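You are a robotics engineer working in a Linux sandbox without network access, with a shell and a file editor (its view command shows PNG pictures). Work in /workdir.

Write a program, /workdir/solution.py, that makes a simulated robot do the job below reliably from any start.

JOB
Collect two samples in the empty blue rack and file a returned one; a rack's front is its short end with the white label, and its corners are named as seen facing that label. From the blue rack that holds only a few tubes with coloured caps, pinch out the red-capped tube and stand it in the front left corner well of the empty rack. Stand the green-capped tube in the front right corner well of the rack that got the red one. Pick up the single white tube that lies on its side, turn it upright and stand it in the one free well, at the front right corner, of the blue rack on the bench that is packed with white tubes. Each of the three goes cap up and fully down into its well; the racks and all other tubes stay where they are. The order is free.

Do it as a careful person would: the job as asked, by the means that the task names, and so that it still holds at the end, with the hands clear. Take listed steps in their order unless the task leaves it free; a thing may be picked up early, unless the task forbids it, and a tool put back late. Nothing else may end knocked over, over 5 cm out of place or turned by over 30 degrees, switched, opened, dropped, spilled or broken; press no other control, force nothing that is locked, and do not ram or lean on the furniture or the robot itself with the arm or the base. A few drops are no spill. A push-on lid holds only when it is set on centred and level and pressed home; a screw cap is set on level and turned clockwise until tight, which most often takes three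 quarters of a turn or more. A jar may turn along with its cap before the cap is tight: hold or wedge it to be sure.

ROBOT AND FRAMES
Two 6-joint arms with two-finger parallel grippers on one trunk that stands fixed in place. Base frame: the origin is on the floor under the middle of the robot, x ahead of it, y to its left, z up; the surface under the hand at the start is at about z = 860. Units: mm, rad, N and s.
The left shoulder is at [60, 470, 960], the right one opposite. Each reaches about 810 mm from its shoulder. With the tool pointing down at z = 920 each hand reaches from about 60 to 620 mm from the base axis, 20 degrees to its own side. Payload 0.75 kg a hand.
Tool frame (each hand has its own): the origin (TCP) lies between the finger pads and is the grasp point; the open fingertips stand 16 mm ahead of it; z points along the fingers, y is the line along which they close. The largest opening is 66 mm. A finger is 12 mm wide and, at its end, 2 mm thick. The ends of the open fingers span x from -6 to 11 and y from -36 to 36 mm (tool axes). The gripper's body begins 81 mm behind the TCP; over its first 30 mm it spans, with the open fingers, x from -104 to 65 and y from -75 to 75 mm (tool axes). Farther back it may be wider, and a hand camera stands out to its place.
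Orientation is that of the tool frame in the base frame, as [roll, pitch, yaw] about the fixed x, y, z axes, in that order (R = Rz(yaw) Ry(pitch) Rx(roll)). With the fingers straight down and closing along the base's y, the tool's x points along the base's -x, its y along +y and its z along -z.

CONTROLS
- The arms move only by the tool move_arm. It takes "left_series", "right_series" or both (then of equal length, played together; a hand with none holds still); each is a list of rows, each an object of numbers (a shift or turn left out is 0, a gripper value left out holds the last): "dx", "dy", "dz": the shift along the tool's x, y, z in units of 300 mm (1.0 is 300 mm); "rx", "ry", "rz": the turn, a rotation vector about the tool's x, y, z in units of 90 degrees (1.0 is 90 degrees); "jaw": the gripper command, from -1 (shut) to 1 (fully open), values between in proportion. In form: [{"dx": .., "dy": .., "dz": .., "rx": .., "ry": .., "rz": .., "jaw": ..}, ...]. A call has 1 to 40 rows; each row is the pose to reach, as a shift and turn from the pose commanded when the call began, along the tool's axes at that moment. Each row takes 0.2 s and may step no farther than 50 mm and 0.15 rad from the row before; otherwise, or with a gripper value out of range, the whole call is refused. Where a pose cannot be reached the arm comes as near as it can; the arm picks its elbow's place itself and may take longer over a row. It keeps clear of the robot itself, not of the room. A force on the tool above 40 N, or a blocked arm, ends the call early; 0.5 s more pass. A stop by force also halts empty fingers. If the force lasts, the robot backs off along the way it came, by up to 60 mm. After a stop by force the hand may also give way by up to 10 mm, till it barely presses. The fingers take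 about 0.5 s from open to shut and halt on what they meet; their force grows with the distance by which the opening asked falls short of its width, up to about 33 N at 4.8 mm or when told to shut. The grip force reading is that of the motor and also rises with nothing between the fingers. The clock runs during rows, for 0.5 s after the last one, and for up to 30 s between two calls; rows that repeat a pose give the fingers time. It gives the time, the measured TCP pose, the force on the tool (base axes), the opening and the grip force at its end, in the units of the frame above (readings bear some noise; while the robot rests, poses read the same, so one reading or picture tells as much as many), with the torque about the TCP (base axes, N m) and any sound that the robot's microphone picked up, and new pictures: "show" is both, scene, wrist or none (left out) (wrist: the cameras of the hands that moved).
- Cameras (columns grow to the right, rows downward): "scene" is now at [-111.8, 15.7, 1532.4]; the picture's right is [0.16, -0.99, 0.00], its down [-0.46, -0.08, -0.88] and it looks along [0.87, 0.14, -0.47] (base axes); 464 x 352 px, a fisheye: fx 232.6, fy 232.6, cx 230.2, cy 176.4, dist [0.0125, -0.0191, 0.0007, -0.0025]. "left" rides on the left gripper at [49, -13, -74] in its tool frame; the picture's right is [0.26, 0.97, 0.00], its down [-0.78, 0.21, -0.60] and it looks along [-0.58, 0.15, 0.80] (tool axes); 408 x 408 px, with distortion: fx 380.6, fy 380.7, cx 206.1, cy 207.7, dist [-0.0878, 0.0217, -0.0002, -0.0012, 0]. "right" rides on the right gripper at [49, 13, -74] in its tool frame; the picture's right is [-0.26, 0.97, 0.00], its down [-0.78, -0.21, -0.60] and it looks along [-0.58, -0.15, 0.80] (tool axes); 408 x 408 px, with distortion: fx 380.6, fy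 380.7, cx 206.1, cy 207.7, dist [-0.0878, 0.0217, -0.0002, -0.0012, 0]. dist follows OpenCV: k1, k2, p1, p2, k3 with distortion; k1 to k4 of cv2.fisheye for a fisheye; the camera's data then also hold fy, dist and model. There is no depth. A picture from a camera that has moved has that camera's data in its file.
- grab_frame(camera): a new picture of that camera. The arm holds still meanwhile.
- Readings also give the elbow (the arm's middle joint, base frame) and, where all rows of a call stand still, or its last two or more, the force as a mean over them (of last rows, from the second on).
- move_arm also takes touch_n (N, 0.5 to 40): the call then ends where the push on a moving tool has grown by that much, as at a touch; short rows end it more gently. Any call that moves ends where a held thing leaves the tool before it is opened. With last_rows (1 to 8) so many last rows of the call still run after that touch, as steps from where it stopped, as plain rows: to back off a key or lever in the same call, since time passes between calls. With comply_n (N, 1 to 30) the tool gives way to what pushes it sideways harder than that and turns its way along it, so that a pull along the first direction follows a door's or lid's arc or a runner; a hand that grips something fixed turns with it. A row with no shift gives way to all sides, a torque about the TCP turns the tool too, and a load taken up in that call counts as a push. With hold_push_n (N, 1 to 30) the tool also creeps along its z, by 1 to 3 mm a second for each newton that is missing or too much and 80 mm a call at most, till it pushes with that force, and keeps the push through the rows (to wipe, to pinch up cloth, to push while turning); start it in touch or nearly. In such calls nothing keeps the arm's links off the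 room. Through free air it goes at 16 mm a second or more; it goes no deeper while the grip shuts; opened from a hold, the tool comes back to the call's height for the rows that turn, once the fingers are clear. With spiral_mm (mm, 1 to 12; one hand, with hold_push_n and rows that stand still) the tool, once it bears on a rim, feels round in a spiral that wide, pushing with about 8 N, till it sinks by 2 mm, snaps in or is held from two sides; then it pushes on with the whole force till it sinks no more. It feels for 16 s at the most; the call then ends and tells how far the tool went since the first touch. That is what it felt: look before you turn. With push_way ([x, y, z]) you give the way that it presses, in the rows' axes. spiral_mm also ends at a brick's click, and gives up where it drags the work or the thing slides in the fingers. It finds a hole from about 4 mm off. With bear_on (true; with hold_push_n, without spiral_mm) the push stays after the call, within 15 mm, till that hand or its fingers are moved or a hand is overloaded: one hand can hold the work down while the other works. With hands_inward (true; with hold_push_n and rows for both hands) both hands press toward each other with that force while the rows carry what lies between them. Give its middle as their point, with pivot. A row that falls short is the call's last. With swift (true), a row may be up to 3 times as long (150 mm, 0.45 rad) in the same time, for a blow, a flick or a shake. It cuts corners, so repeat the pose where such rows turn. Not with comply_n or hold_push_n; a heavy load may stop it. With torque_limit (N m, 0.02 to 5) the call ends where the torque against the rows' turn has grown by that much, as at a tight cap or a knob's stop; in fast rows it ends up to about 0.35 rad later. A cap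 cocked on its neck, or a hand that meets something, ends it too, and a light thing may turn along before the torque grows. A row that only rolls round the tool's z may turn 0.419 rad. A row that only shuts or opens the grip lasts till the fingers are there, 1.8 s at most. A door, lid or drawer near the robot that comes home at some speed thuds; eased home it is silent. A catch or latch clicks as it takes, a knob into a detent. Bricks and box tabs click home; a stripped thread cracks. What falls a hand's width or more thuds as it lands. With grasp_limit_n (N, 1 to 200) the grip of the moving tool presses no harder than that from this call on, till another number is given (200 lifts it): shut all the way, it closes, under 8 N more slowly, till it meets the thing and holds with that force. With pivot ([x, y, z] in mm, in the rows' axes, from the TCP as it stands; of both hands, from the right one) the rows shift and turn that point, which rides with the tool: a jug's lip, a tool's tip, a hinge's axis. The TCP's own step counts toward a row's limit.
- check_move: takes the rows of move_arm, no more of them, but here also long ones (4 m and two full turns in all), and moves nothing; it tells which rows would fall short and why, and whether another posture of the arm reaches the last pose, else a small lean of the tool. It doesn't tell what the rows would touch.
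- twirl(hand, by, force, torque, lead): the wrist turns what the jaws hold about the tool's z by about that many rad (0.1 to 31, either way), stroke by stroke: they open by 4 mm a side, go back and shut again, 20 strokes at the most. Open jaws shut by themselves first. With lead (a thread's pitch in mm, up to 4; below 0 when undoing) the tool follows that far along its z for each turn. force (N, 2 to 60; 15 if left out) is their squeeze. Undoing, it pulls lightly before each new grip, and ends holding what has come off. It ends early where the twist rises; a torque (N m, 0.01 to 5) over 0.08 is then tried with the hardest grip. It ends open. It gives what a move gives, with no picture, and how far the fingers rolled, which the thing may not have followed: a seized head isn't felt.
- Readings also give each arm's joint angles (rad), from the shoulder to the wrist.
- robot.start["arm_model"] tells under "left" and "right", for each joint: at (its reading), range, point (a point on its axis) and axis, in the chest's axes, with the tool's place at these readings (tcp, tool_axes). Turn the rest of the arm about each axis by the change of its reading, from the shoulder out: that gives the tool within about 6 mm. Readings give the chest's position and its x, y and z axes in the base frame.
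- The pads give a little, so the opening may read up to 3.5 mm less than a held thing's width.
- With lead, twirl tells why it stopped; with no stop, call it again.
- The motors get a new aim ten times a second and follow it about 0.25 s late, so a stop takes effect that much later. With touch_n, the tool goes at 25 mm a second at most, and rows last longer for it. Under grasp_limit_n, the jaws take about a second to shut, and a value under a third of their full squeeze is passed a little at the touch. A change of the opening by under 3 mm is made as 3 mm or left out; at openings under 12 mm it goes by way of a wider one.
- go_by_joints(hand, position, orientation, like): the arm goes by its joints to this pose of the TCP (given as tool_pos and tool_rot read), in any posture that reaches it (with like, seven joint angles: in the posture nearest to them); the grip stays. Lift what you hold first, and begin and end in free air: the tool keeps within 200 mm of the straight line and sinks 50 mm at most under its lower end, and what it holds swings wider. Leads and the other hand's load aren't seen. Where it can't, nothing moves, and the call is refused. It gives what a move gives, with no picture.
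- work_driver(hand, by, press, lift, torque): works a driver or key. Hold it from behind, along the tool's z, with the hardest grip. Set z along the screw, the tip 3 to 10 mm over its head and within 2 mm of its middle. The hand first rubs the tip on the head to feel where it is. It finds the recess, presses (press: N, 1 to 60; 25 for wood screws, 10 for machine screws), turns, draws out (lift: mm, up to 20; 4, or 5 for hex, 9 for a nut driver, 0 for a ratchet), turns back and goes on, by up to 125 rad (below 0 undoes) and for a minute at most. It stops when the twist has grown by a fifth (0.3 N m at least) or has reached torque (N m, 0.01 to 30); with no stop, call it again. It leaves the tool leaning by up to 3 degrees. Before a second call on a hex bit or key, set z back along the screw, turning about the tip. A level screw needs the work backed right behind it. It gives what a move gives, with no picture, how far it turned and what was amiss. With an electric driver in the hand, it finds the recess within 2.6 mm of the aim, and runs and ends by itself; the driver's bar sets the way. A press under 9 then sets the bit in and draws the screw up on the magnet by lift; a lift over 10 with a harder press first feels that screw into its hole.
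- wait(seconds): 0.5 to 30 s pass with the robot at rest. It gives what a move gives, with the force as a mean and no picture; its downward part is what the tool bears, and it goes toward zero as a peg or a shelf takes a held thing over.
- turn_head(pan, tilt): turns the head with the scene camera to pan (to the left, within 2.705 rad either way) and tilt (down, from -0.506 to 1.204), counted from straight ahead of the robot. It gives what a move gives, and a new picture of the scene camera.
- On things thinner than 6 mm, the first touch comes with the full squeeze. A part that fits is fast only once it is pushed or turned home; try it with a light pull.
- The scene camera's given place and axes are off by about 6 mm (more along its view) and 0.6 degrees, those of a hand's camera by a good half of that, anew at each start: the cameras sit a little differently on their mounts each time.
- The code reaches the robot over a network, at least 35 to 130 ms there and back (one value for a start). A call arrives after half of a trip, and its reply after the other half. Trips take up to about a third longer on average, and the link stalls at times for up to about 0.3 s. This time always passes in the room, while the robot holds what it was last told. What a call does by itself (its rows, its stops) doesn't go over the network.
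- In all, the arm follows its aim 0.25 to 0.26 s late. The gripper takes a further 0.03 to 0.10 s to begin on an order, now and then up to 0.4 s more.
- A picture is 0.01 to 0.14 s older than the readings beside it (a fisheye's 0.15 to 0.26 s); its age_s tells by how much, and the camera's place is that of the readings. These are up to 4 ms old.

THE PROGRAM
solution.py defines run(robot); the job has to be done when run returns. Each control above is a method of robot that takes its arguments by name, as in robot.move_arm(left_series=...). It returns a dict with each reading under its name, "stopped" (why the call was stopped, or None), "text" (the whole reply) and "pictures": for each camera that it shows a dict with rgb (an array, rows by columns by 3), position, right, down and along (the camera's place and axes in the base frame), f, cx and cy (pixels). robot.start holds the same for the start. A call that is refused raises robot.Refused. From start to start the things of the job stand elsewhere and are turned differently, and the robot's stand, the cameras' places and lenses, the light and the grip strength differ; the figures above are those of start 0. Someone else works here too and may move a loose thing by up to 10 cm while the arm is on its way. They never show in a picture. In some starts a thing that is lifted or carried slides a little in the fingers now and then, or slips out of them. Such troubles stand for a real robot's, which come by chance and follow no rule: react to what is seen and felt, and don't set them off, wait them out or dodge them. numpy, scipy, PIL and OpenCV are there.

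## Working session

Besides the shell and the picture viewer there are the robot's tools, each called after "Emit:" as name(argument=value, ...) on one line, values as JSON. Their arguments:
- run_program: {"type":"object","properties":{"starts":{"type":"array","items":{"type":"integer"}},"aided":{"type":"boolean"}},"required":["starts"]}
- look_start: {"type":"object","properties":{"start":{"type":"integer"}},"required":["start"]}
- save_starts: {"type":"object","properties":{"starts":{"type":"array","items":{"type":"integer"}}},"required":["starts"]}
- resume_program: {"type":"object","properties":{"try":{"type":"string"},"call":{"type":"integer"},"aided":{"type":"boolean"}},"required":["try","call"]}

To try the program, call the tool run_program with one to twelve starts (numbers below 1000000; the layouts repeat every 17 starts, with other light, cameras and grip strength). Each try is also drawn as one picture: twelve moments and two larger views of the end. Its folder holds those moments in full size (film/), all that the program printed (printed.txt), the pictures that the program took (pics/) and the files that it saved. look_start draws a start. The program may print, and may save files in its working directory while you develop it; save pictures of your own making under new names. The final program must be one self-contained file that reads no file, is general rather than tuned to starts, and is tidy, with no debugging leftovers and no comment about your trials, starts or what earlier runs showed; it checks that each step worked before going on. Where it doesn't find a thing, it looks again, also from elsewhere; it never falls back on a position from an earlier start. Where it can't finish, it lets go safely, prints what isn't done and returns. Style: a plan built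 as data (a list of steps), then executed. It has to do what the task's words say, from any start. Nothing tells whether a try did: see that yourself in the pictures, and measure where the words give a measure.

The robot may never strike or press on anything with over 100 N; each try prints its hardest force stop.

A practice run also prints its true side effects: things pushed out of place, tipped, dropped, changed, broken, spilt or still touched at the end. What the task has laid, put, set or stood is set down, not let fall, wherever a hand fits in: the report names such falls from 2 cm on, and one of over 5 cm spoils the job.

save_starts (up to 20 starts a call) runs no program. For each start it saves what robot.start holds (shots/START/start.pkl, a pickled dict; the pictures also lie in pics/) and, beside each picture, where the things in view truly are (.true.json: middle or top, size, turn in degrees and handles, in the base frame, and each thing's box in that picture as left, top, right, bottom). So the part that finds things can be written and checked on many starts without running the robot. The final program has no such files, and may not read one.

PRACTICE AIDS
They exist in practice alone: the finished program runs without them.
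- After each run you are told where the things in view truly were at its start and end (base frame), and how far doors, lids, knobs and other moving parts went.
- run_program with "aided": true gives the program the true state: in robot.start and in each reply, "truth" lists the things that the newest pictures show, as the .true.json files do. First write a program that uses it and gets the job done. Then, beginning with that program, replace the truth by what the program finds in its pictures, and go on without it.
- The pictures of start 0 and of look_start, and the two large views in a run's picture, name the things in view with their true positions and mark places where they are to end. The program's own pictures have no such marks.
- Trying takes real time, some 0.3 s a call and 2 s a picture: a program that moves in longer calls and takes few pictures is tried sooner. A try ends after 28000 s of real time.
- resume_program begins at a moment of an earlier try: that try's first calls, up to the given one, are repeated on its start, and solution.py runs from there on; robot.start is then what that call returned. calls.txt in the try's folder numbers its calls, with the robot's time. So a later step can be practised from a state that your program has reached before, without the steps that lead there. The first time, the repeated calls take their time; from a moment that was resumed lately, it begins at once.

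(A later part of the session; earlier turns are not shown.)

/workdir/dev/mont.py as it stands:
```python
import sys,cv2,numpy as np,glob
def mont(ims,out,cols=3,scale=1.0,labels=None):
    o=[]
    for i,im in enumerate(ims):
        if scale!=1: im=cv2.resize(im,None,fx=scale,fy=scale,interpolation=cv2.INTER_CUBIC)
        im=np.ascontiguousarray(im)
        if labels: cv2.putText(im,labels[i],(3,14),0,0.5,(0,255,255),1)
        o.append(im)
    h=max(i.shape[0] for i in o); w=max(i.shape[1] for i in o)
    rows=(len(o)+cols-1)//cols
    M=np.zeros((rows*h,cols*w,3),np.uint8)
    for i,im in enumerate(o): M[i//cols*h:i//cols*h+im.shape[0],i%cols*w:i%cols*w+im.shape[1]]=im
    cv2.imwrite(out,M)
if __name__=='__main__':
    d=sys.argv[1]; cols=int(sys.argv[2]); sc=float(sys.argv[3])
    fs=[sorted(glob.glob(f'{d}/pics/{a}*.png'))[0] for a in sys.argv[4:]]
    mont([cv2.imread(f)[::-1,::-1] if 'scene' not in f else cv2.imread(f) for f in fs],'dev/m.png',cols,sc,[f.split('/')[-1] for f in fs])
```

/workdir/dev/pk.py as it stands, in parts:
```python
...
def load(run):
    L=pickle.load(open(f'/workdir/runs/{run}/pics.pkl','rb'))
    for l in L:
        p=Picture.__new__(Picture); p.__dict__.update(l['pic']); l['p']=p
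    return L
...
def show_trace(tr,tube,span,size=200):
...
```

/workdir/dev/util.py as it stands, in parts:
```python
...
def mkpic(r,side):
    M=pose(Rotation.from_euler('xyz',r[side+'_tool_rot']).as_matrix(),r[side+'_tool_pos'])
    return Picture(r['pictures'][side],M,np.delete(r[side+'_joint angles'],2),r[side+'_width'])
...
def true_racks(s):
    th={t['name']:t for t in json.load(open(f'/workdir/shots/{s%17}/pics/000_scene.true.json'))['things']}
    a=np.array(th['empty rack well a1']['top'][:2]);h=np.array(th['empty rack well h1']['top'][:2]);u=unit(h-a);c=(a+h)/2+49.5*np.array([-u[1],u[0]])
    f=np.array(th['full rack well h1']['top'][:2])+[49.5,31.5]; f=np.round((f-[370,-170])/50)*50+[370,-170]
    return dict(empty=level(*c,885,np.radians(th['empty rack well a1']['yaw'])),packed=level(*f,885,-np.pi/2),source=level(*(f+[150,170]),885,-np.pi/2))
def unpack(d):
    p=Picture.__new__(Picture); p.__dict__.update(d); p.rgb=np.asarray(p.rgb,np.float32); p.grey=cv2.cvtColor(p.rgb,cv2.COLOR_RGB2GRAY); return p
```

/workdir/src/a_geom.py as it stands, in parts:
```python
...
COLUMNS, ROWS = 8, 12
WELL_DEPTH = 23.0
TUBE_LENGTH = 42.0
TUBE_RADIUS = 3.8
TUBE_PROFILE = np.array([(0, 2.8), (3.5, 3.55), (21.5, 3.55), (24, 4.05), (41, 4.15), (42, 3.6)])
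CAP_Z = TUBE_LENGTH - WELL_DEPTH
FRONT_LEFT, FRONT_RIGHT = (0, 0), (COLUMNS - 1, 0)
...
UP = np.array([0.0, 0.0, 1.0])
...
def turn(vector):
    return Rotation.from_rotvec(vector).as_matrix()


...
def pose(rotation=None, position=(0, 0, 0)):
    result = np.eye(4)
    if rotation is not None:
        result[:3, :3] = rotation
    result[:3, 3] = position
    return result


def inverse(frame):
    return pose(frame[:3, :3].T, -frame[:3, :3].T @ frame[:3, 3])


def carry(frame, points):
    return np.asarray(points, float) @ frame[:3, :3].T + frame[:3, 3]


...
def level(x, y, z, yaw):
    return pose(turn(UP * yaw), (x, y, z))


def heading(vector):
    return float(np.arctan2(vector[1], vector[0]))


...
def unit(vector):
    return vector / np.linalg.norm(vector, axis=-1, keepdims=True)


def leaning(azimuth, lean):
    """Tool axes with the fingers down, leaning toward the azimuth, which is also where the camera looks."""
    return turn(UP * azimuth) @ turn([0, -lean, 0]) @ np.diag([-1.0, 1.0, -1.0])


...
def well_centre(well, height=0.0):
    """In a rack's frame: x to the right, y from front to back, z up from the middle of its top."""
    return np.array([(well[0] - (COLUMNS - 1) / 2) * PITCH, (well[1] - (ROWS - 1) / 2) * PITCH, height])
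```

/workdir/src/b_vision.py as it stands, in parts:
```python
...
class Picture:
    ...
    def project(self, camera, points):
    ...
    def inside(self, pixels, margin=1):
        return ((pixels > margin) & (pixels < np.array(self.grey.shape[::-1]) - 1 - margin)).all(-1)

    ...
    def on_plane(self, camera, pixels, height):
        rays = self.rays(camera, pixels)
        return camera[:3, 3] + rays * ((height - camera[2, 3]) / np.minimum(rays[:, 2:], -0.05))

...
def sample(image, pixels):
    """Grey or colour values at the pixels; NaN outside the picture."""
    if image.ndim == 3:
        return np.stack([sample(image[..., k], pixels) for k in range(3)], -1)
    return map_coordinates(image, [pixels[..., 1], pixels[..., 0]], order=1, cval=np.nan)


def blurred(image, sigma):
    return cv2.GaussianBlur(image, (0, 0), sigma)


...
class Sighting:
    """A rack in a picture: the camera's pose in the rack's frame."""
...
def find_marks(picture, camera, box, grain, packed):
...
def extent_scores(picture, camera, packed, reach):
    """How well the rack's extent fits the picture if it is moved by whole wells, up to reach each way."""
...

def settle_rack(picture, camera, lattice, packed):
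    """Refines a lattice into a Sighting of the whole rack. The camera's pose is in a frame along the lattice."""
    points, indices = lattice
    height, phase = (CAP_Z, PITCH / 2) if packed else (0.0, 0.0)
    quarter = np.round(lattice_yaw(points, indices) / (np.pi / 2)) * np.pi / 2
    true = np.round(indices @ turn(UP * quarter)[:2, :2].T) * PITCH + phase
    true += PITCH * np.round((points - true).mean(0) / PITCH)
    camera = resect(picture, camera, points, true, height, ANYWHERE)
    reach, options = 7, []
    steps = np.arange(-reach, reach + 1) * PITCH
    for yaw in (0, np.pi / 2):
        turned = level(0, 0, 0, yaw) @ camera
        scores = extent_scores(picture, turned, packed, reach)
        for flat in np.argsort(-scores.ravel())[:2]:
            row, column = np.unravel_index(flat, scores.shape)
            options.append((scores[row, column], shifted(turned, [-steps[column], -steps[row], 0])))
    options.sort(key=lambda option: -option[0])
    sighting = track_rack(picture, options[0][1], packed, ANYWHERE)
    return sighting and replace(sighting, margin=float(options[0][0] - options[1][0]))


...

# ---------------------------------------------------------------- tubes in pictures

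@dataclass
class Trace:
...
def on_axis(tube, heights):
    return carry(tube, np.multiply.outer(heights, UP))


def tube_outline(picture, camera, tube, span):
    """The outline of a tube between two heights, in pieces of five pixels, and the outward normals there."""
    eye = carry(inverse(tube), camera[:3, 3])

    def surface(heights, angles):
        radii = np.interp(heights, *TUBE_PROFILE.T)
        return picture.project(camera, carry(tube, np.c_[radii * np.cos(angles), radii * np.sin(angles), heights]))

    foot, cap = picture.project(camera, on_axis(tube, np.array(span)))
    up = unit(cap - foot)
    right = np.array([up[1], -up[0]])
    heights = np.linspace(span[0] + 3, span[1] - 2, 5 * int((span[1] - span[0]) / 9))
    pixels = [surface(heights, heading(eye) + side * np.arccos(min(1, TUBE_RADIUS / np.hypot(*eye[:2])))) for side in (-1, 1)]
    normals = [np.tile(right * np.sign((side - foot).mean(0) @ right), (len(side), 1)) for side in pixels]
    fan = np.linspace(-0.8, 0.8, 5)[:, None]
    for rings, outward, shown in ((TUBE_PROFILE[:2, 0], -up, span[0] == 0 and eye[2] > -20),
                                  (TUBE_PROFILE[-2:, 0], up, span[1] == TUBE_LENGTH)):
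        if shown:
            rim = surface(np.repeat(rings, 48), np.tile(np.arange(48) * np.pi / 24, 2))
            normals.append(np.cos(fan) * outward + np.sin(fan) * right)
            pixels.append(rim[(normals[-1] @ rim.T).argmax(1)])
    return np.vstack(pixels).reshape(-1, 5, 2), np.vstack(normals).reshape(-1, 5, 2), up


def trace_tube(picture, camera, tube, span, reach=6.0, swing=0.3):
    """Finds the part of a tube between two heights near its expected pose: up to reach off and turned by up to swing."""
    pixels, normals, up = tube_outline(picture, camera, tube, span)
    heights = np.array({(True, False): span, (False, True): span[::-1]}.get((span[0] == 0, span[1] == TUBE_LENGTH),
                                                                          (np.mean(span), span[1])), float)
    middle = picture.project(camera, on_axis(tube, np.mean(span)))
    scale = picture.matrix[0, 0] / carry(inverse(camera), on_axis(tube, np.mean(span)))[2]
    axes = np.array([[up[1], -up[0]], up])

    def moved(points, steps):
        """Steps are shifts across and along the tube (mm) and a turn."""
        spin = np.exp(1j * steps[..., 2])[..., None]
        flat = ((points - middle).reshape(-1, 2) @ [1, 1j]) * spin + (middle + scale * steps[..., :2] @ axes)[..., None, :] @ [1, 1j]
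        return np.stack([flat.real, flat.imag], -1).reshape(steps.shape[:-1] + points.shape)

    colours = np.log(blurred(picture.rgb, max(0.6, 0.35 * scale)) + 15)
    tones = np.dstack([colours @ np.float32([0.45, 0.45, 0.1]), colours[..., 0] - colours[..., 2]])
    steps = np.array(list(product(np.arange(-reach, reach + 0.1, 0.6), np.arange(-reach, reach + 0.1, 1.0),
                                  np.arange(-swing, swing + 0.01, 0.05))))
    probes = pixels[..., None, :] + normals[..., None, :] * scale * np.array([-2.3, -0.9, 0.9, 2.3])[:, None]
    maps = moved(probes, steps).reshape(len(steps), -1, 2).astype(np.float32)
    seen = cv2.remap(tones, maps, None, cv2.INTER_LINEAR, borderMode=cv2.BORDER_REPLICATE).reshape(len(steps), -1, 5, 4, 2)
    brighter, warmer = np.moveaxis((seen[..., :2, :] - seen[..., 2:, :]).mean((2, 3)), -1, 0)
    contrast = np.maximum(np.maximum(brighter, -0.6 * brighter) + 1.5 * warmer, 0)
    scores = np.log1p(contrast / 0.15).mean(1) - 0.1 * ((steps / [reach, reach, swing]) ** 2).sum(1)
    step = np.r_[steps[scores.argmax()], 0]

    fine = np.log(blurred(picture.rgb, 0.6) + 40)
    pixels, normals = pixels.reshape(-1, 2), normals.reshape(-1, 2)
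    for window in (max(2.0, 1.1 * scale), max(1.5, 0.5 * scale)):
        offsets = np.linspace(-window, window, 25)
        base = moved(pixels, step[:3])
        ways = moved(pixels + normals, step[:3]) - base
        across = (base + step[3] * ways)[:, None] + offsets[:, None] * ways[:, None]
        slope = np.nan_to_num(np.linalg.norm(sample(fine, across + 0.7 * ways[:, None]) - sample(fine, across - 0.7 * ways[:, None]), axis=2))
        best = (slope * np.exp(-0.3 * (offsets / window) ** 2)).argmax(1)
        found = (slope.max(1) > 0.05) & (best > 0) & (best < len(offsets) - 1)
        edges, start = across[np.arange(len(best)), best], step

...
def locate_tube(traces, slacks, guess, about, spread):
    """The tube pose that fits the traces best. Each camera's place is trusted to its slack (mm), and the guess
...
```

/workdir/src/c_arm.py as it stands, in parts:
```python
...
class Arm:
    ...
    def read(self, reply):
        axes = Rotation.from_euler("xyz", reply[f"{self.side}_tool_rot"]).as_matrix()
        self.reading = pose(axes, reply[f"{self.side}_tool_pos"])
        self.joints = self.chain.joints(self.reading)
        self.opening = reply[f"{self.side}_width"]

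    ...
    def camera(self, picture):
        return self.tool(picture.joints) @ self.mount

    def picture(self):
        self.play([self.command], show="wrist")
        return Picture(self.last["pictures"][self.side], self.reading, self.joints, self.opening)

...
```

```bash
cd /workdir && python3 - <<'EOF'
s=open('src/b_vision.py').read()
old=s[s.index('def tube_outline('):s.index('def trace_tube(')]
new='''def tube_outline(picture, camera, tube, span):
    """The outline of a tube between two heights, in pieces of five pixels, and the outward normals there."""
    eye = carry(inverse(tube), camera[:3, 3])

    def surface(heights, angles):
        radii = np.interp(heights, *TUBE_PROFILE.T)
        return picture.project(camera, carry(tube, np.c_[radii * np.cos(angles), radii * np.sin(angles), heights]))

    foot, cap = picture.project(camera, on_axis(tube, np.array(span)))
    up = unit(cap - foot)
    right = np.array([up[1], -up[0]])
    heights = np.linspace(span[0] + 3, span[1] - 2, 5 * int((span[1] - span[0]) / 9))
    flank = np.arccos(min(1, TUBE_RADIUS / np.hypot(*eye[:2])))
    pixels = [surface(heights, heading(eye) + side * flank) for side in (-1, 1)]
    normals = [np.tile(right * np.sign((side - foot).mean(0) @ right), (len(side), 1)) for side in pixels]
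    fan = np.linspace(-0.8, 0.8, 5)
    if span[0] == 0:
        pixels.append(surface(np.zeros(5), heading(eye) + fan))
        across = unit(np.gradient(pixels[-1], axis=0)) @ [[0, -1], [1, 0]]
        normals.append(-across * np.sign(across[2] @ up))
    if span[1] == TUBE_LENGTH:
        rim = surface(np.repeat(TUBE_PROFILE[-2:, 0], 48), np.tile(np.arange(48) * np.pi / 24, 2))
        normals.append(np.outer(np.cos(fan), up) + np.outer(np.sin(fan), right))
        pixels.append(rim[(normals[-1] @ rim.T).argmax(1)])
    return np.vstack(pixels).reshape(-1, 5, 2), np.vstack(normals).reshape(-1, 5, 2), up


def tones(picture, sigma):
    """Brightness and warmth (red against blue), both on a log scale."""
    colours = np.log(blurred(picture.rgb, sigma) + 15)
    return np.dstack([colours @ np.float32([0.45, 0.45, 0.1]), colours[..., 0] - colours[..., 2]])


'''
s=s.replace(old,new)
old=s[s.index("    colours = np.log(blurred(picture.rgb, max(0.6, 0.35 * scale))"):s.index("    step = np.r_[steps[scores.argmax()], 0]")]
new='''    def probe(points):
        maps = moved(points, steps).reshape(len(steps), -1, 2).astype(np.float32)
        return cv2.remap(image, maps, None, cv2.INTER_LINEAR, borderMode=cv2.BORDER_REPLICATE).reshape(-1, *points.shape)

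    image = tones(picture, max(0.6, 0.35 * scale))
    steps = np.array(list(product(np.arange(-reach, reach + 0.1, 0.6), np.arange(-reach, reach + 0.1, 1.0),
                                  np.arange(-swing, swing + 0.01, 0.05))))
    seen = probe(pixels[..., None, :] + normals[..., None, :] * scale * np.array([-2.3, -0.9, 0.9, 2.3])[:, None])
    brighter, warmer = np.moveaxis((seen[..., :2, :] - seen[..., 2:, :]).mean((2, 3)), -1, 0)
    contrast = np.maximum(np.maximum(brighter, -0.6 * brighter) + 1.5 * warmer, 0)
    scores = np.log1p(contrast / 0.15).mean(1) - 0.1 * ((steps / [reach, reach, swing]) ** 2).sum(1)
    if span[0] == 0:
        scores += 2.5 * probe(picture.project(camera, on_skin(tube, camera, LIQUID)))[..., 1].min(1)
'''
s=s.replace(old,new)
s=s.replace('''def tube_outline(picture''','''def on_skin(tube, camera, heights):
    """Points on the side of the tube that faces the camera."""
    eye = carry(inverse(tube), camera[:3, 3])
    return carry(tube, np.multiply.outer(heights, UP) + 3.4 * unit(eye * [1, 1, 0]))


def tube_outline(picture''',1)
s+='''

def lying_frame(middle, direction):
    """A level tube with its cap toward this direction."""
    return level(*middle, direction) @ pose(turn([0, np.pi / 2, 0]), (-TUBE_LENGTH / 2, 0, 0))


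def search_bars(picture, camera, height):
    """Pale bars of a tube's size on a level plane, as tube poses, the clearest first."""
    middle = picture.on_plane(camera, [np.array(picture.grey.shape[::-1]) / 2], height)[0]
    reach = int(np.clip(0.7 * np.linalg.norm(middle - camera[:3, 3]), 80, 230))
    image, bars = tones(picture, 0.8) @ np.float32([1, 0.8]), []
    for direction in np.arange(18) * np.pi / 18:
        frame = level(*middle, direction)
        plan, valid = picture.plan(inverse(frame) @ camera, (-reach, reach) * 2, 1.0, 0.0, image)
        thirds, tips = cv2.blur(plan, (11, 3)), cv2.blur(plan, (3, 5))
        ridge = thirds - np.maximum(np.roll(thirds, 8, 0), np.roll(thirds, -8, 0))
        ends = cv2.blur(plan, (35, 3)) - np.maximum(np.roll(tips, 27, 1), np.roll(tips, -27, 1))
        parts = np.array([np.roll(ridge, 13, 1), ridge, np.roll(ridge, -13, 1), ends])
        scores = (0.7 * parts.min(0) + 0.3 * parts.mean(0)) * cv2.erode(valid.astype(np.uint8), np.ones((17, 55)), borderValue=0)
        for row, column in np.argwhere((scores > 0.25) & (scores >= cv2.dilate(scores, np.ones((21, 21))))):
            bars.append((scores[row, column], carry(frame, [column - reach, row - reach, 0]), direction))
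    bars.sort(key=lambda bar: -bar[0])
    return [lying_frame(place, direction) for k, (_, place, direction) in enumerate(bars)
            if all(np.linalg.norm(place - other) > 20 for _, other, _ in bars[:k])]
'''
open('src/b_vision.py','w').write(s)
s=open('src/a_geom.py').read()
s=s.replace("CAP_Z = TUBE","LIQUID = np.linspace(2, 15, 5)\nCAP_Z = TUBE")
open('src/a_geom.py','w').write(s)
EOF
python3 dev/t18.py | head -3; cp dev/m.png dev/m1.png
cat > dev/t23.py <<'EOF'
import sys; sys.argv=sys.argv[:1]
exec(open('/workdir/dev/pk.py').read())
ims=[];lab=[];fims=[];flab=[]
def stray(s): return np.array([t for t in json.load(open(f'/workdir/shots/{s%17}/pics/000_scene.true.json'))['things'] if t['name']=='stray tube'][0]['centre'],float)
def go(s,p,cam,tag):
    c=stray(s); vis=p.inside(p.project(cam,c),25); t0=time.time(); B=search_bars(p,cam,863.8); hit=False; TR=true_racks(s)
    for k,b in enumerate(B):
        m=on_axis(b,21.)
        if any((np.abs(carry(inverse(F),m)[:2])<[55,75]).all() for F in TR.values()): continue
        trs=[(trace_tube(p,cam,t,(0,42),4,0.15),t) for t in (b,b@pose(turn([np.pi,0,0]),(0,0,42)))]
        tr,t=max(trs,key=lambda x:x[0].quality)
        if np.linalg.norm(m-c)<40:
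            hit=True; t=[x[1] for x in trs if x[1][1,2]<0][0]
            w=sample(tones(p,0.8),p.project(cam,on_skin(t,cam,np.r_[LIQUID,np.linspace(22,36,5)])))
            ims.append(show_trace(tr,t,(0,42),110)); lab.append(f'{k} {tr.quality:.2f} {w[:5,1].mean()-w[5:,1].mean():.2f}')
        elif tr.quality>0.6: fims.append(show_trace(tr,t,(0,42),110)); flab.append(f'{k} {tr.quality:.2f}')
    if vis and not hit: print(s,tag,'missed',p.project(cam,c))
for s in range(37):
    st=pickle.load(open(f'shots/{s}/start.pkl','rb')); p=mkpic(st,'left'); go(s,p,p.reading@p.given_mount,'start')
for s in (0,2,3,5):
    for i,l in enumerate(pickle.load(open(f'runs/009_start{s}/log.pkl','rb'))):
        if l['tag']=='v': p=mkpic(l['reply'],l['side']); go(s,p,p.reading@p.given_mount,i)
print(len(ims),len(fims)); mont(ims[:65]+fims[:26],'dev/m.png',13,1,lab[:65]+flab)
EOF
time python3 dev/t23.py
```

```text
12 [16.51 -0.04 44.05] [-0.42  0.   -0.91] [16.4  -0.08 45.27] [-0.41 -0.   -0.91] 1.726370550939716
16 [17.92  0.31 41.19] [-0.5  -0.01 -0.87] [16.4  -0.08 45.27] [-0.41 -0.   -0.91] 1.7097611089576896
13 NoneTraceback (most recent call last):
  File "/workdir/dev/t23.py", line 19, in <module>
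    st=pickle.load(open(f'shots/{s}/start.pkl','rb')); p=mkpic(st,'left'); go(s,p,p.reading@p.given_mount,'start')
                                                                           ~~^^^^^^^^^^^^^^^^^^^^^^^^^^^^^^^^^^^^^
  File "/workdir/dev/t23.py", line 14, in go
    w=sample(tones(p,0.8),p.project(cam,on_skin(t,cam,np.r_[LIQUID,np.linspace(22,36,5)])))
  File "/workdir/src/b_vision.py", line 48, in sample
    return np.stack([sample(image[..., k], pixels) for k in range(3)], -1)
                            ~~~~~^^^^^^^^
IndexError: index 2 is out of bounds for axis 2 with size 2

real	0m0.817s
user	0m0.887s
sys	0m0.124s
```

View /workdir/dev/m1.png

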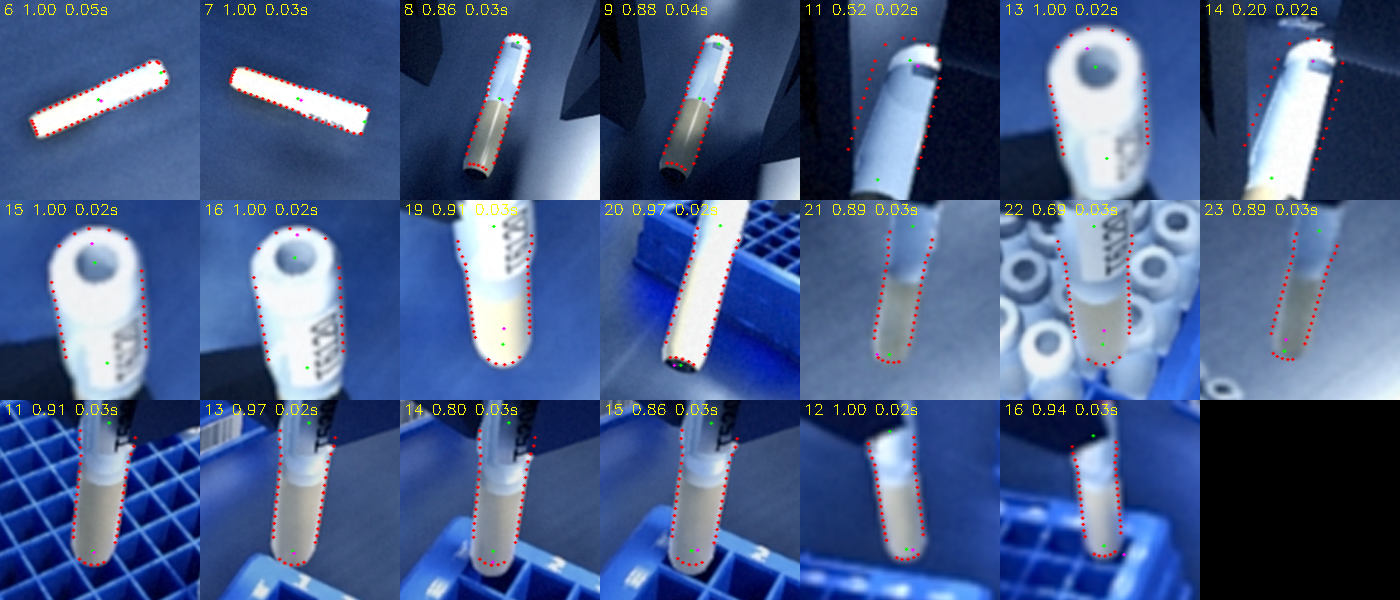

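View /workdir/dev/m.png

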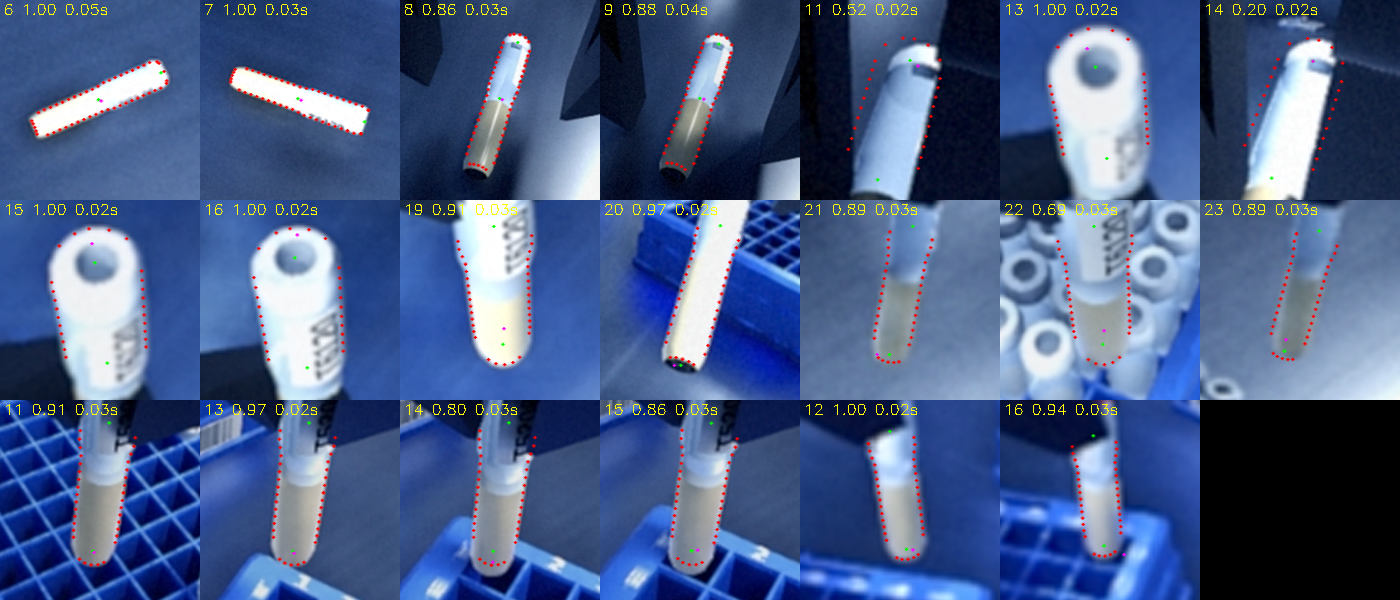

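```bash
cd /workdir && python3 - <<'EOF'
s=open('src/b_vision.py').read()
s=s.replace("for k in range(3)], -1)\n    return map_coordinates","for k in range(image.shape[2])], -1)\n    return map_coordinates")
s=s.replace("for window in (max(2.0, 1.1 * scale), max(1.5, 0.5 * scale)):\n        offsets = np.linspace(-window, window, 25)","for window in (max(2.0, 1.3 * scale), max(2.0, 1.0 * scale), max(1.5, 0.5 * scale)):\n        offsets = np.linspace(-window, window, 25)")
open('src/b_vision.py','w').write(s)
s=open('src/a_geom.py').read()
s=s.replace("np.linspace(2, 15, 5)","np.linspace(4, 14, 5)")
open('src/a_geom.py','w').write(s)
EOF
python3 dev/t18.py | head -2; python3 -c "
import cv2; a=cv2.imread('dev/m.png'); cv2.imwrite('dev/m1.png',a[200:])"; time python3 dev/t23.py
```

```text
12 [16.36 -0.04 44.04] [-0.42  0.   -0.91] [16.4  -0.08 45.27] [-0.41 -0.   -0.91] 2.026870610430852
16 [18.95  0.31 42.04] [-0.49 -0.01 -0.87] [16.4  -0.08 45.27] [-0.41 -0.   -0.91] 0.3142068639043554Traceback (most recent call last):
  File "/workdir/dev/t23.py", line 19, in <module>
    st=pickle.load(open(f'shots/{s}/start.pkl','rb')); p=mkpic(st,'left'); go(s,p,p.reading@p.given_mount,'start')
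                                                                           ~~^^^^^^^^^^^^^^^^^^^^^^^^^^^^^^^^^^^^^
  File "/workdir/dev/t23.py", line 6, in go
    c=stray(s); vis=p.inside(p.project(cam,c),25); t0=time.time(); B=search_bars(p,cam,863.8); hit=False; TR=true_racks(s)
  File "/workdir/dev/t23.py", line 4, in stray
    def stray(s): return np.array([t for t in json.load(open(f'/workdir/shots/{s%17}/pics/000_scene.true.json'))['things'] if t['name']=='stray tube'][0]['centre'],float)
                                  ~~~~~~~~~~~~~~~~~~~~~~~~~~~~~~~~~~~~~~~~~~~~~~~~~~~~~~~~~~~~~~~~~~~~~~~~~~~~~~~~~~~~~~~~~~~~~~~~~~~~~~~~~~~~~~~~~~~~^^^
IndexError: list index out of range

real	0m6.967s
user	0m5.573s
sys	0m1.427s
```

View /workdir/dev/m1.png

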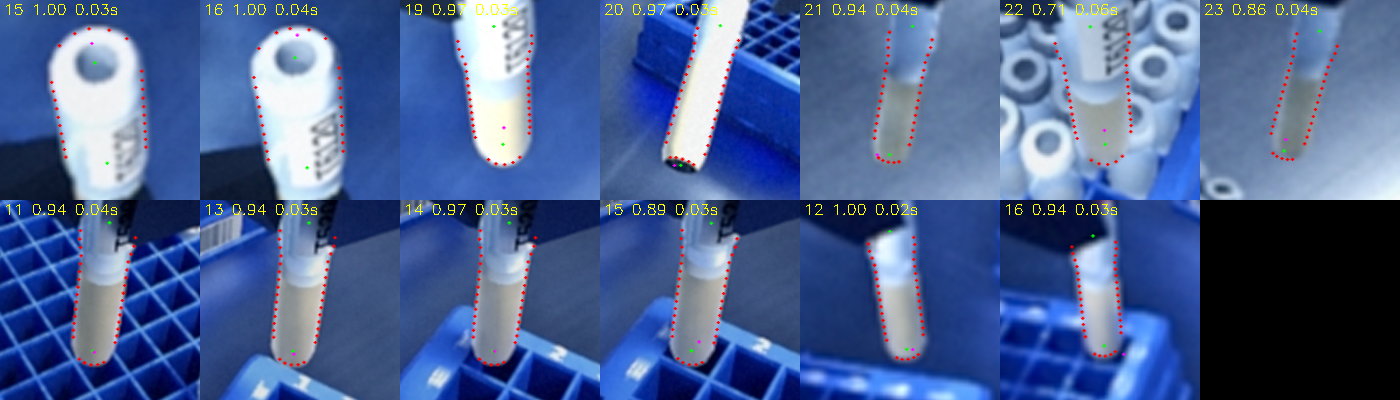

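View /workdir/dev/m.png

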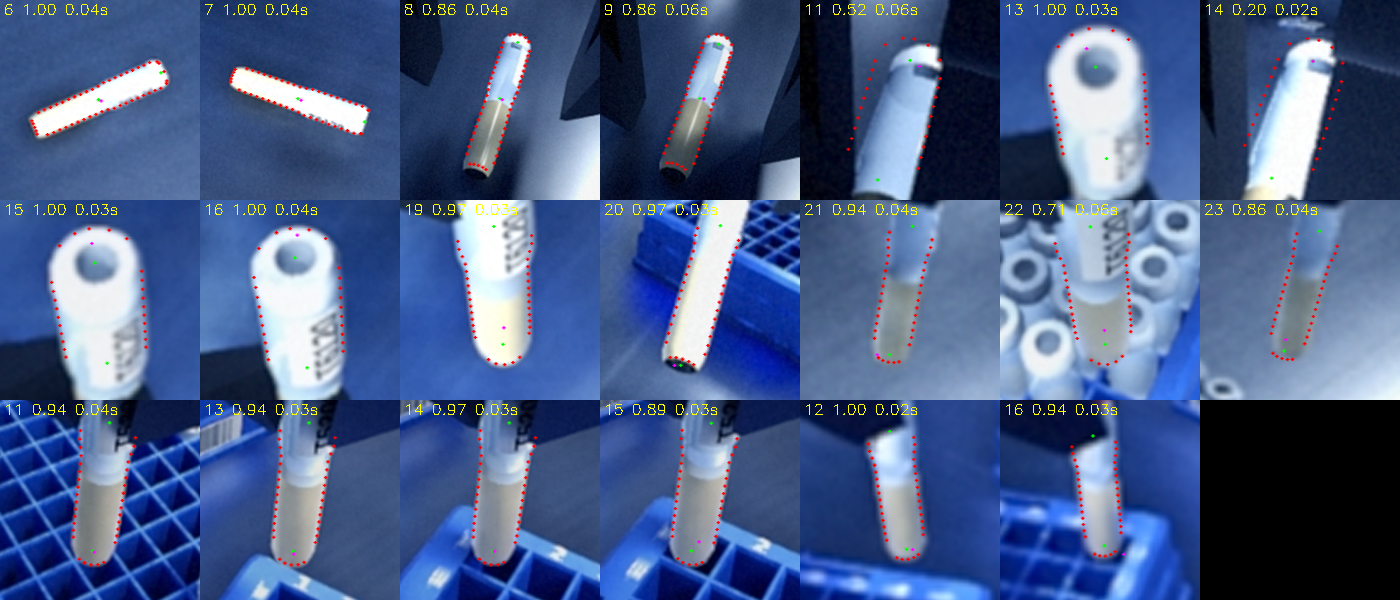

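```bash
cd /workdir && python3 - <<'EOF'
s=open('dev/t23.py').read()
s=s.replace("for t in json.load(open(f'/workdir/shots/{s%17}/pics/000_scene.true.json'))['things'] if","for f in glob.glob(f'/workdir/shots/{s%17}/pics/*.true.json')+glob.glob(f'/workdir/shots/{s%17+17}/pics/*.true.json') for t in json.load(open(f))['things'] if")
s=s.replace("    c=stray(s);","    try: c=stray(s)\n    except IndexError: print(s,'no truth'); return\n    pass;")
open('dev/t23.py','w').write(s)
EOF
time python3 dev/t23.py
```

```text
0 19 missed [ 81.88 317.14]
0 28 missed [168.61 244.24]
0 29 missed [122.03 247.34]
2 27 missed [ 45.31 273.21]
2 33 missed [ 64.61 225.9 ]
2 37 missed [ 74.21 245.24]
3 21 missed [288.2  299.61]
3 25 missed [148.74 272.71]
3 27 missed [238.64 273.62]
3 30 missed [236.72 277.09]
5 27 missed [ 45.75 274.16]
5 33 missed [ 61.59 212.79]
5 37 missed [ 71.33 234.45]
45 446
real	0m59.622s
user	0m50.746s
sys	0m10.787s
```

View /workdir/dev/m.png

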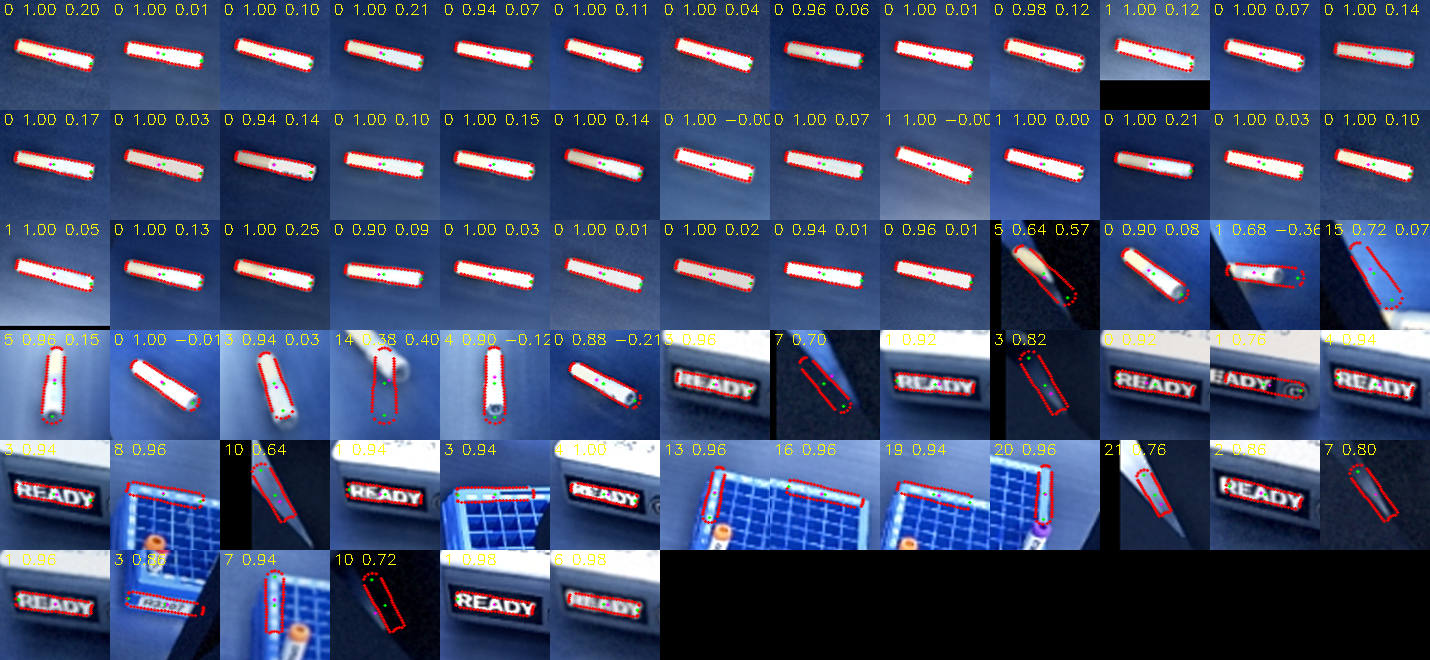

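```bash
cd /workdir && cat > dev/t24.py <<'EOF'
import sys; sys.argv=sys.argv[:1]
exec(open('/workdir/dev/pk.py').read())
from functools import cache
@cache
def stray(s): return np.array([t for f in glob.glob(f'/workdir/shots/{s%17}/pics/*.true.json')+glob.glob(f'/workdir/shots/{s%17+17}/pics/*.true.json') for t in json.load(open(f))['things'] if t['name']=='stray tube'][0]['centre'],float)
R=[]
def go(s,p,cam,tag):
    c=stray(s); B=search_bars(p,cam,863.8); im=tones(p,0.6)
    for k,b in enumerate(B[:6]):
        m=on_axis(b,21.); f=[]
        for t in (b,b@pose(turn([np.pi,0,0]),(0,0,42))):
            tr=trace_tube(p,cam,t,(0,42),3,0.1); t2,_=locate_tube([tr],[0.2],t,m,np.array([5,5,.1,.1,.1,.1]))
            w=sample(im,p.project(cam,on_skin(t2,cam,np.linspace(4,15,12)))); u=sample(im,p.project(cam,on_skin(t2,cam,np.linspace(20,36,12))))
            f.append((w[:,1].mean(),w[:,0].std(),u[:,1].mean(),u[:,0].mean(),w[:,0].mean(),tr.quality,tr,t))
        g=max(f,key=lambda x:x[0]-x[1]); R.append((np.linalg.norm(m-c)<30 and abs(b[1,2])>0.9,k,g[:6],show_trace(g[6],g[7],(0,42),110)))
for s in range(37):
    st=pickle.load(open(f'shots/{s}/start.pkl','rb')); p=mkpic(st,'left'); go(s,p,p.reading@p.given_mount,'start')
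for s in (0,2,3,5):
    for i,l in enumerate(pickle.load(open(f'runs/009_start{s}/log.pkl','rb'))):
        if l['tag']=='v' and l['side']=='left': p=mkpic(l['reply'],l['side']); go(s,p,p.reading@p.given_mount,i)
T=np.array([r[2] for r in R if r[0]]); F=np.array([r[2] for r in R if not r[0]])
print(len(T),len(F)); print(np.nanpercentile(T,[0,5,50,95,100],axis=0)); print(np.nanpercentile(F,[0,5,50,95,100],axis=0))
ok=lambda g:g[0]>-0.17 and g[1]<0.1 and g[5]>0.7
A=[r for r in R if r[0] and not ok(r[2])]+[r for r in R if not r[0] and ok(r[2])]; print(len(A))
mont([r[3] for r in A][:52],'dev/m.png',13,1,[f'{"T" if r[0] else "F"}{r[1]} {r[2][0]:.2f} {r[2][1]:.2f}' for r in A])
EOF
time python3 dev/t24.py
```

```text
34 439
[[-0.01  0.   -0.1   5.41  5.26  0.9 ]
 [ 0.    0.   -0.07  5.43  5.34  0.93]
 [ 0.07  0.   -0.    5.58  5.58  1.  ]
 [ 0.18  0.03  0.05  5.6   5.6   1.  ]
 [ 0.25  0.04  0.07  5.6   5.6   1.  ]]
[[-1.37  0.   -1.54  3.19  3.26  0.22]
 [-0.9   0.01 -1.12  4.01  4.51  0.44]
 [-0.29  0.1  -0.45  5.08  5.15  0.74]
 [ 0.93  0.36 -0.04  5.42  5.47  0.96]
 [ 1.42  0.68  0.62  5.6   5.6   1.  ]]
39
real	0m44.997s
user	0m39.007s
sys	0m7.044s
```

View /workdir/dev/m.png

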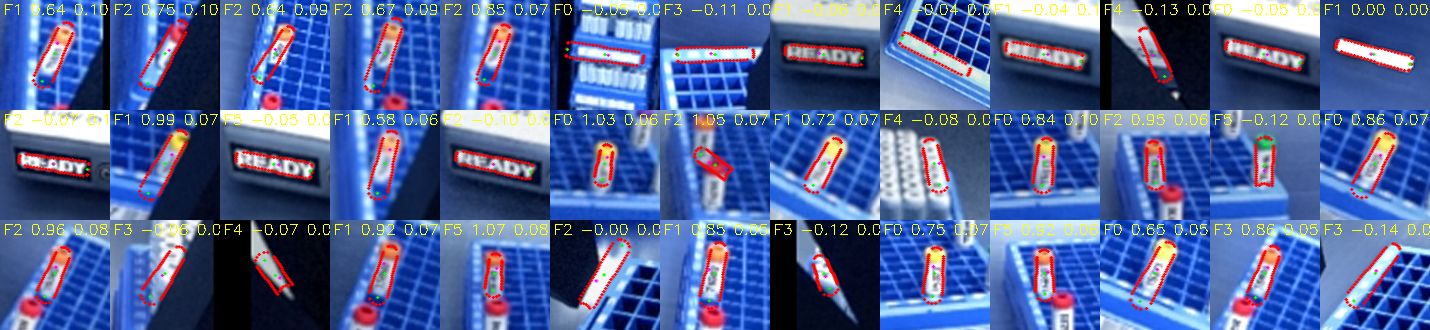

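```bash
cd /workdir && python3 - <<'EOF'
s=open('src/b_vision.py').read()
s=s.replace('''# ---------------------------------------------------------------- tubes in pictures
''','''def colour_name(rgb):
    red, green, blue = rgb
    if not max(red, green) > 60:
        return None
    if 1.5 * green - 0.5 * blue < 0.48 * red and blue < 0.8 * red:
        return "red"
    if red < 0.6 * green and blue < 0.9 * green:
        return "green"
    if red > 1.2 * min(green, blue):
        return "other"
    return "white" if red > 0.7 * blue and red > 130 else None


def cap_colour(sighting, well):
    angles = np.arange(12) * np.pi / 6
    ring = well_centre(well, CAP_Z) + 2.9 * np.c_[np.cos(angles), np.sin(angles), 0 * angles]
    return colour_name(np.median(sample(sighting.picture.rgb, sighting.picture.project(sighting.camera, ring)), 0))


def read_caps(sightings):
    """The cap colour of each filled well. A coloured cap must show in half of the views, a white one in all."""
    caps = {}
    for well in product(range(COLUMNS), range(ROWS)):
        names = [cap_colour(sighting, well) for sighting in sightings]
        for name in ("white", "other", "green", "red"):
            if names.count(name) >= len(names) / (1 if name == "white" else 2):
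                caps[well] = name
    return caps


def cap_excess(sighting, well):
    """How much too high the cap stands if the tube in this well has one; None if no cap is seen there."""
    centre = well_centre(well, CAP_Z)
    marks, _ = find_marks(sighting.picture, sighting.camera, np.repeat(centre[:2], 2) + [-12, 12, -12, 12], 0.3, True)
    ray = centre - sighting.camera[:3, 3]
    away = unit(ray[:2])
    along, across = ((marks - centre[:2]) @ np.array([away, [away[1], -away[0]]]).T).T
    along = along[(np.abs(across) < 1.8) & (along > -1.8) & (along < 4.5)]
    return float(along.min() * -ray[2] / np.hypot(*ray[:2])) if len(along) else None


def label_vote(sighting):
    """Positive if the picture shows the label at the front or a bare back end, negative if it is the other way round."""
    end = np.sign(sighting.camera[1, 3])
    if unit(sighting.camera[:3, 3] - LABEL * [1, end, 1])[1] * end < 0.25:
        return 0.0
    label = LABEL * [1, end, 1] + np.outer(np.linspace(-28, 28, 29), [1, 0, 0])
    strip, wall = sample(sighting.picture.rgb, sighting.picture.project(sighting.camera, [label, label + [0, -2 * end, 12]]))
    if not (np.minimum(strip[:, 2], wall[:, 2]) > 30).mean() > 0.8:
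        return 0.0
    paler = np.nanmedian(strip[:, 0] / (strip[:, 2] + 5)) - np.nanmedian(wall[:, 0] / (wall[:, 2] + 5))
    return float(-end * np.clip((paler - 0.16) / 0.12, -1, 1))


# ---------------------------------------------------------------- tubes in pictures
''')
s=s.replace('''def settle_rack(''','''def whole_wells_off(sighting, packed):
    """Whether the rack's extent fits clearly better somewhere else on its lattice."""
    scores = extent_scores(sighting.picture, sighting.camera, packed, 3)
    return scores.max() > scores[3, 3] + 2.5


def settle_rack(''')
s+='''

def flipped(tube):
    return tube @ pose(turn([np.pi, 0, 0]), UP * TUBE_LENGTH)


def trace_bar(picture, camera, bar):
    """Traces a bar as a tube both ways round. Gives the traces and how much each looks like a tube with liquid at its foot."""
    image, traces, merits = tones(picture, 0.6), [], []
    for tube in (bar, flipped(bar)):
        traces.append(trace_tube(picture, camera, tube, (0, TUBE_LENGTH), 4, 0.15))
        tube, _ = locate_tube(traces[-1:], [0.2], tube, on_axis(tube, 21), np.array([5, 5, 0.1, 0.02, 0.02, 0.1]))
        lower, upper = (sample(image, picture.project(camera, on_skin(tube, camera, np.linspace(low, low + 11, 12))))
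                        for low in (4, 22))
        liquid = -0.12 < lower[:, 1].mean() < 0.6 and lower[:, 0].std() < 0.08 and traces[-1].quality > 0.6
        merits.append(liquid * (1 + traces[-1].quality + np.nan_to_num(np.clip(2 * (lower - upper)[:, 1].mean(), -0.5, 0.5))))
    return traces, np.array(merits)
'''
open('src/b_vision.py','w').write(s)
s=open('src/a_geom.py').read()
s=s.replace("WELL_DEPTH = 23.0\n","RACK_HALF = np.array([43.0, 64.0])\nLABEL = np.array([0.0, 63.0, -16.0])\nWELL_DEPTH = 23.0\n")
s=s.replace('''def leaning(''','''def toward(azimuth):
    return np.array([np.cos(azimuth), np.sin(azimuth), 0.0])


def apart(point, other):
    """The level distance between two points."""
    return float(np.hypot(*(point - other)[:2]))


def leaning(''')
open('src/a_geom.py','w').write(s)
EOF
cat > dev/t25.py <<'EOF'
exec(open('/workdir/dev/util.py').read())
from collections import Counter
S=pickle.load(open('dev/sights.pkl','rb')); C=Counter(); ex={}; V={}
for o in S:
    if o['margin']<2: continue
    g=Sighting(unpack(o['pic']),o['cam'],o['marks']); V.setdefault(o['name'],[]).append(label_vote(g))
    if whole_wells_off(g,o['name']=='packed'): print('off',o['s'],o['name'])
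    if o['name']!='packed':
        for w,n in read_caps([g]).items(): C[o['name'],w if n!='white' else '',n]+=1
    if o['tag']=='v' and np.linalg.norm(o['cam'][:3,3])<290:
        for n,w in dict(source=[('red',(0,0)),('green',(7,0)),('none',(3,3))],packed=[('white',(0,0)),('white',(7,11)),('free',(7,0))],empty=[('none',(0,0)),('none',(7,0))])[o['name']]:
            if g.picture.inside(g.picture.project(g.camera,well_centre(w,CAP_Z)),20): ex.setdefault(n,[]).append(cap_excess(g,w))
print(C)
for n,v in ex.items(): print(n,sum(x is None for x in v),np.array([x for x in v if x is not None]).round(1))
for n,v in V.items(): print(n,Counter(np.round(v,1).tolist()))
EOF
python3 dev/t25.py
```

```text
off 5 packed
Counter({('source', '', 'white'): 149, ('empty', '', 'white'): 138, ('source', (7, 5), 'other'): 55, ('source', (0, 5), 'other'): 53, ('source', (4, 0), 'other'): 53, ('source', (0, 0), 'red'): 52, ('source', (7, 0), 'green'): 52, ('source', (0, 4), 'other'): 23, ('source', (1, 0), 'other'): 7, ('source', (7, 4), 'other'): 3, ('source', (1, 4), 'other'): 3, ('source', (1, 5), 'other'): 2})
none 138 []
white 5 [-0.  -0.  -0.2 -0.1 -0.1 -0.1 -0.3 -0.3 -0.1  0.2 -0.  -0.4 -0.4 -0.7 -0.1 -0.3 -0.2 -0.2 -0.3 -0.2 -1.4 -0.1 -0.  -0.1 -0.5 -0.3 -0.6 -0.3 -0.  -0.1 -0.4 -0.4 -0.6 -0.1 -0.2 -0.1 -0.2 -0.2]
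free 22 [-0.]
red 0 [ 0.1  0.2  0.  -0.1  0.1  0.   0.2  0.1  0.2  0.2  0.1  0.2  0.2 -0.   0.3 -0.1 -0.   0.1 -0.   0.1  0.1  0.   0.1  0.   0.1  0.1  0.3]
green 0 [ 0.1  0.  -0.1  0.  -0.   0.   0.   0.  -0.  -0.   0.   0.1  0.1  0.  -0.  -0.1 -0.   0.   0.  -0.   0.1 -0.1 -0.1  0.   0.1  0.   0.1]
packed Counter({0.0: 50, 1.0: 25})
empty Counter({0.0: 70, 1.0: 14, 0.7: 1})
source Counter({1.0: 39, 0.0: 20})
```

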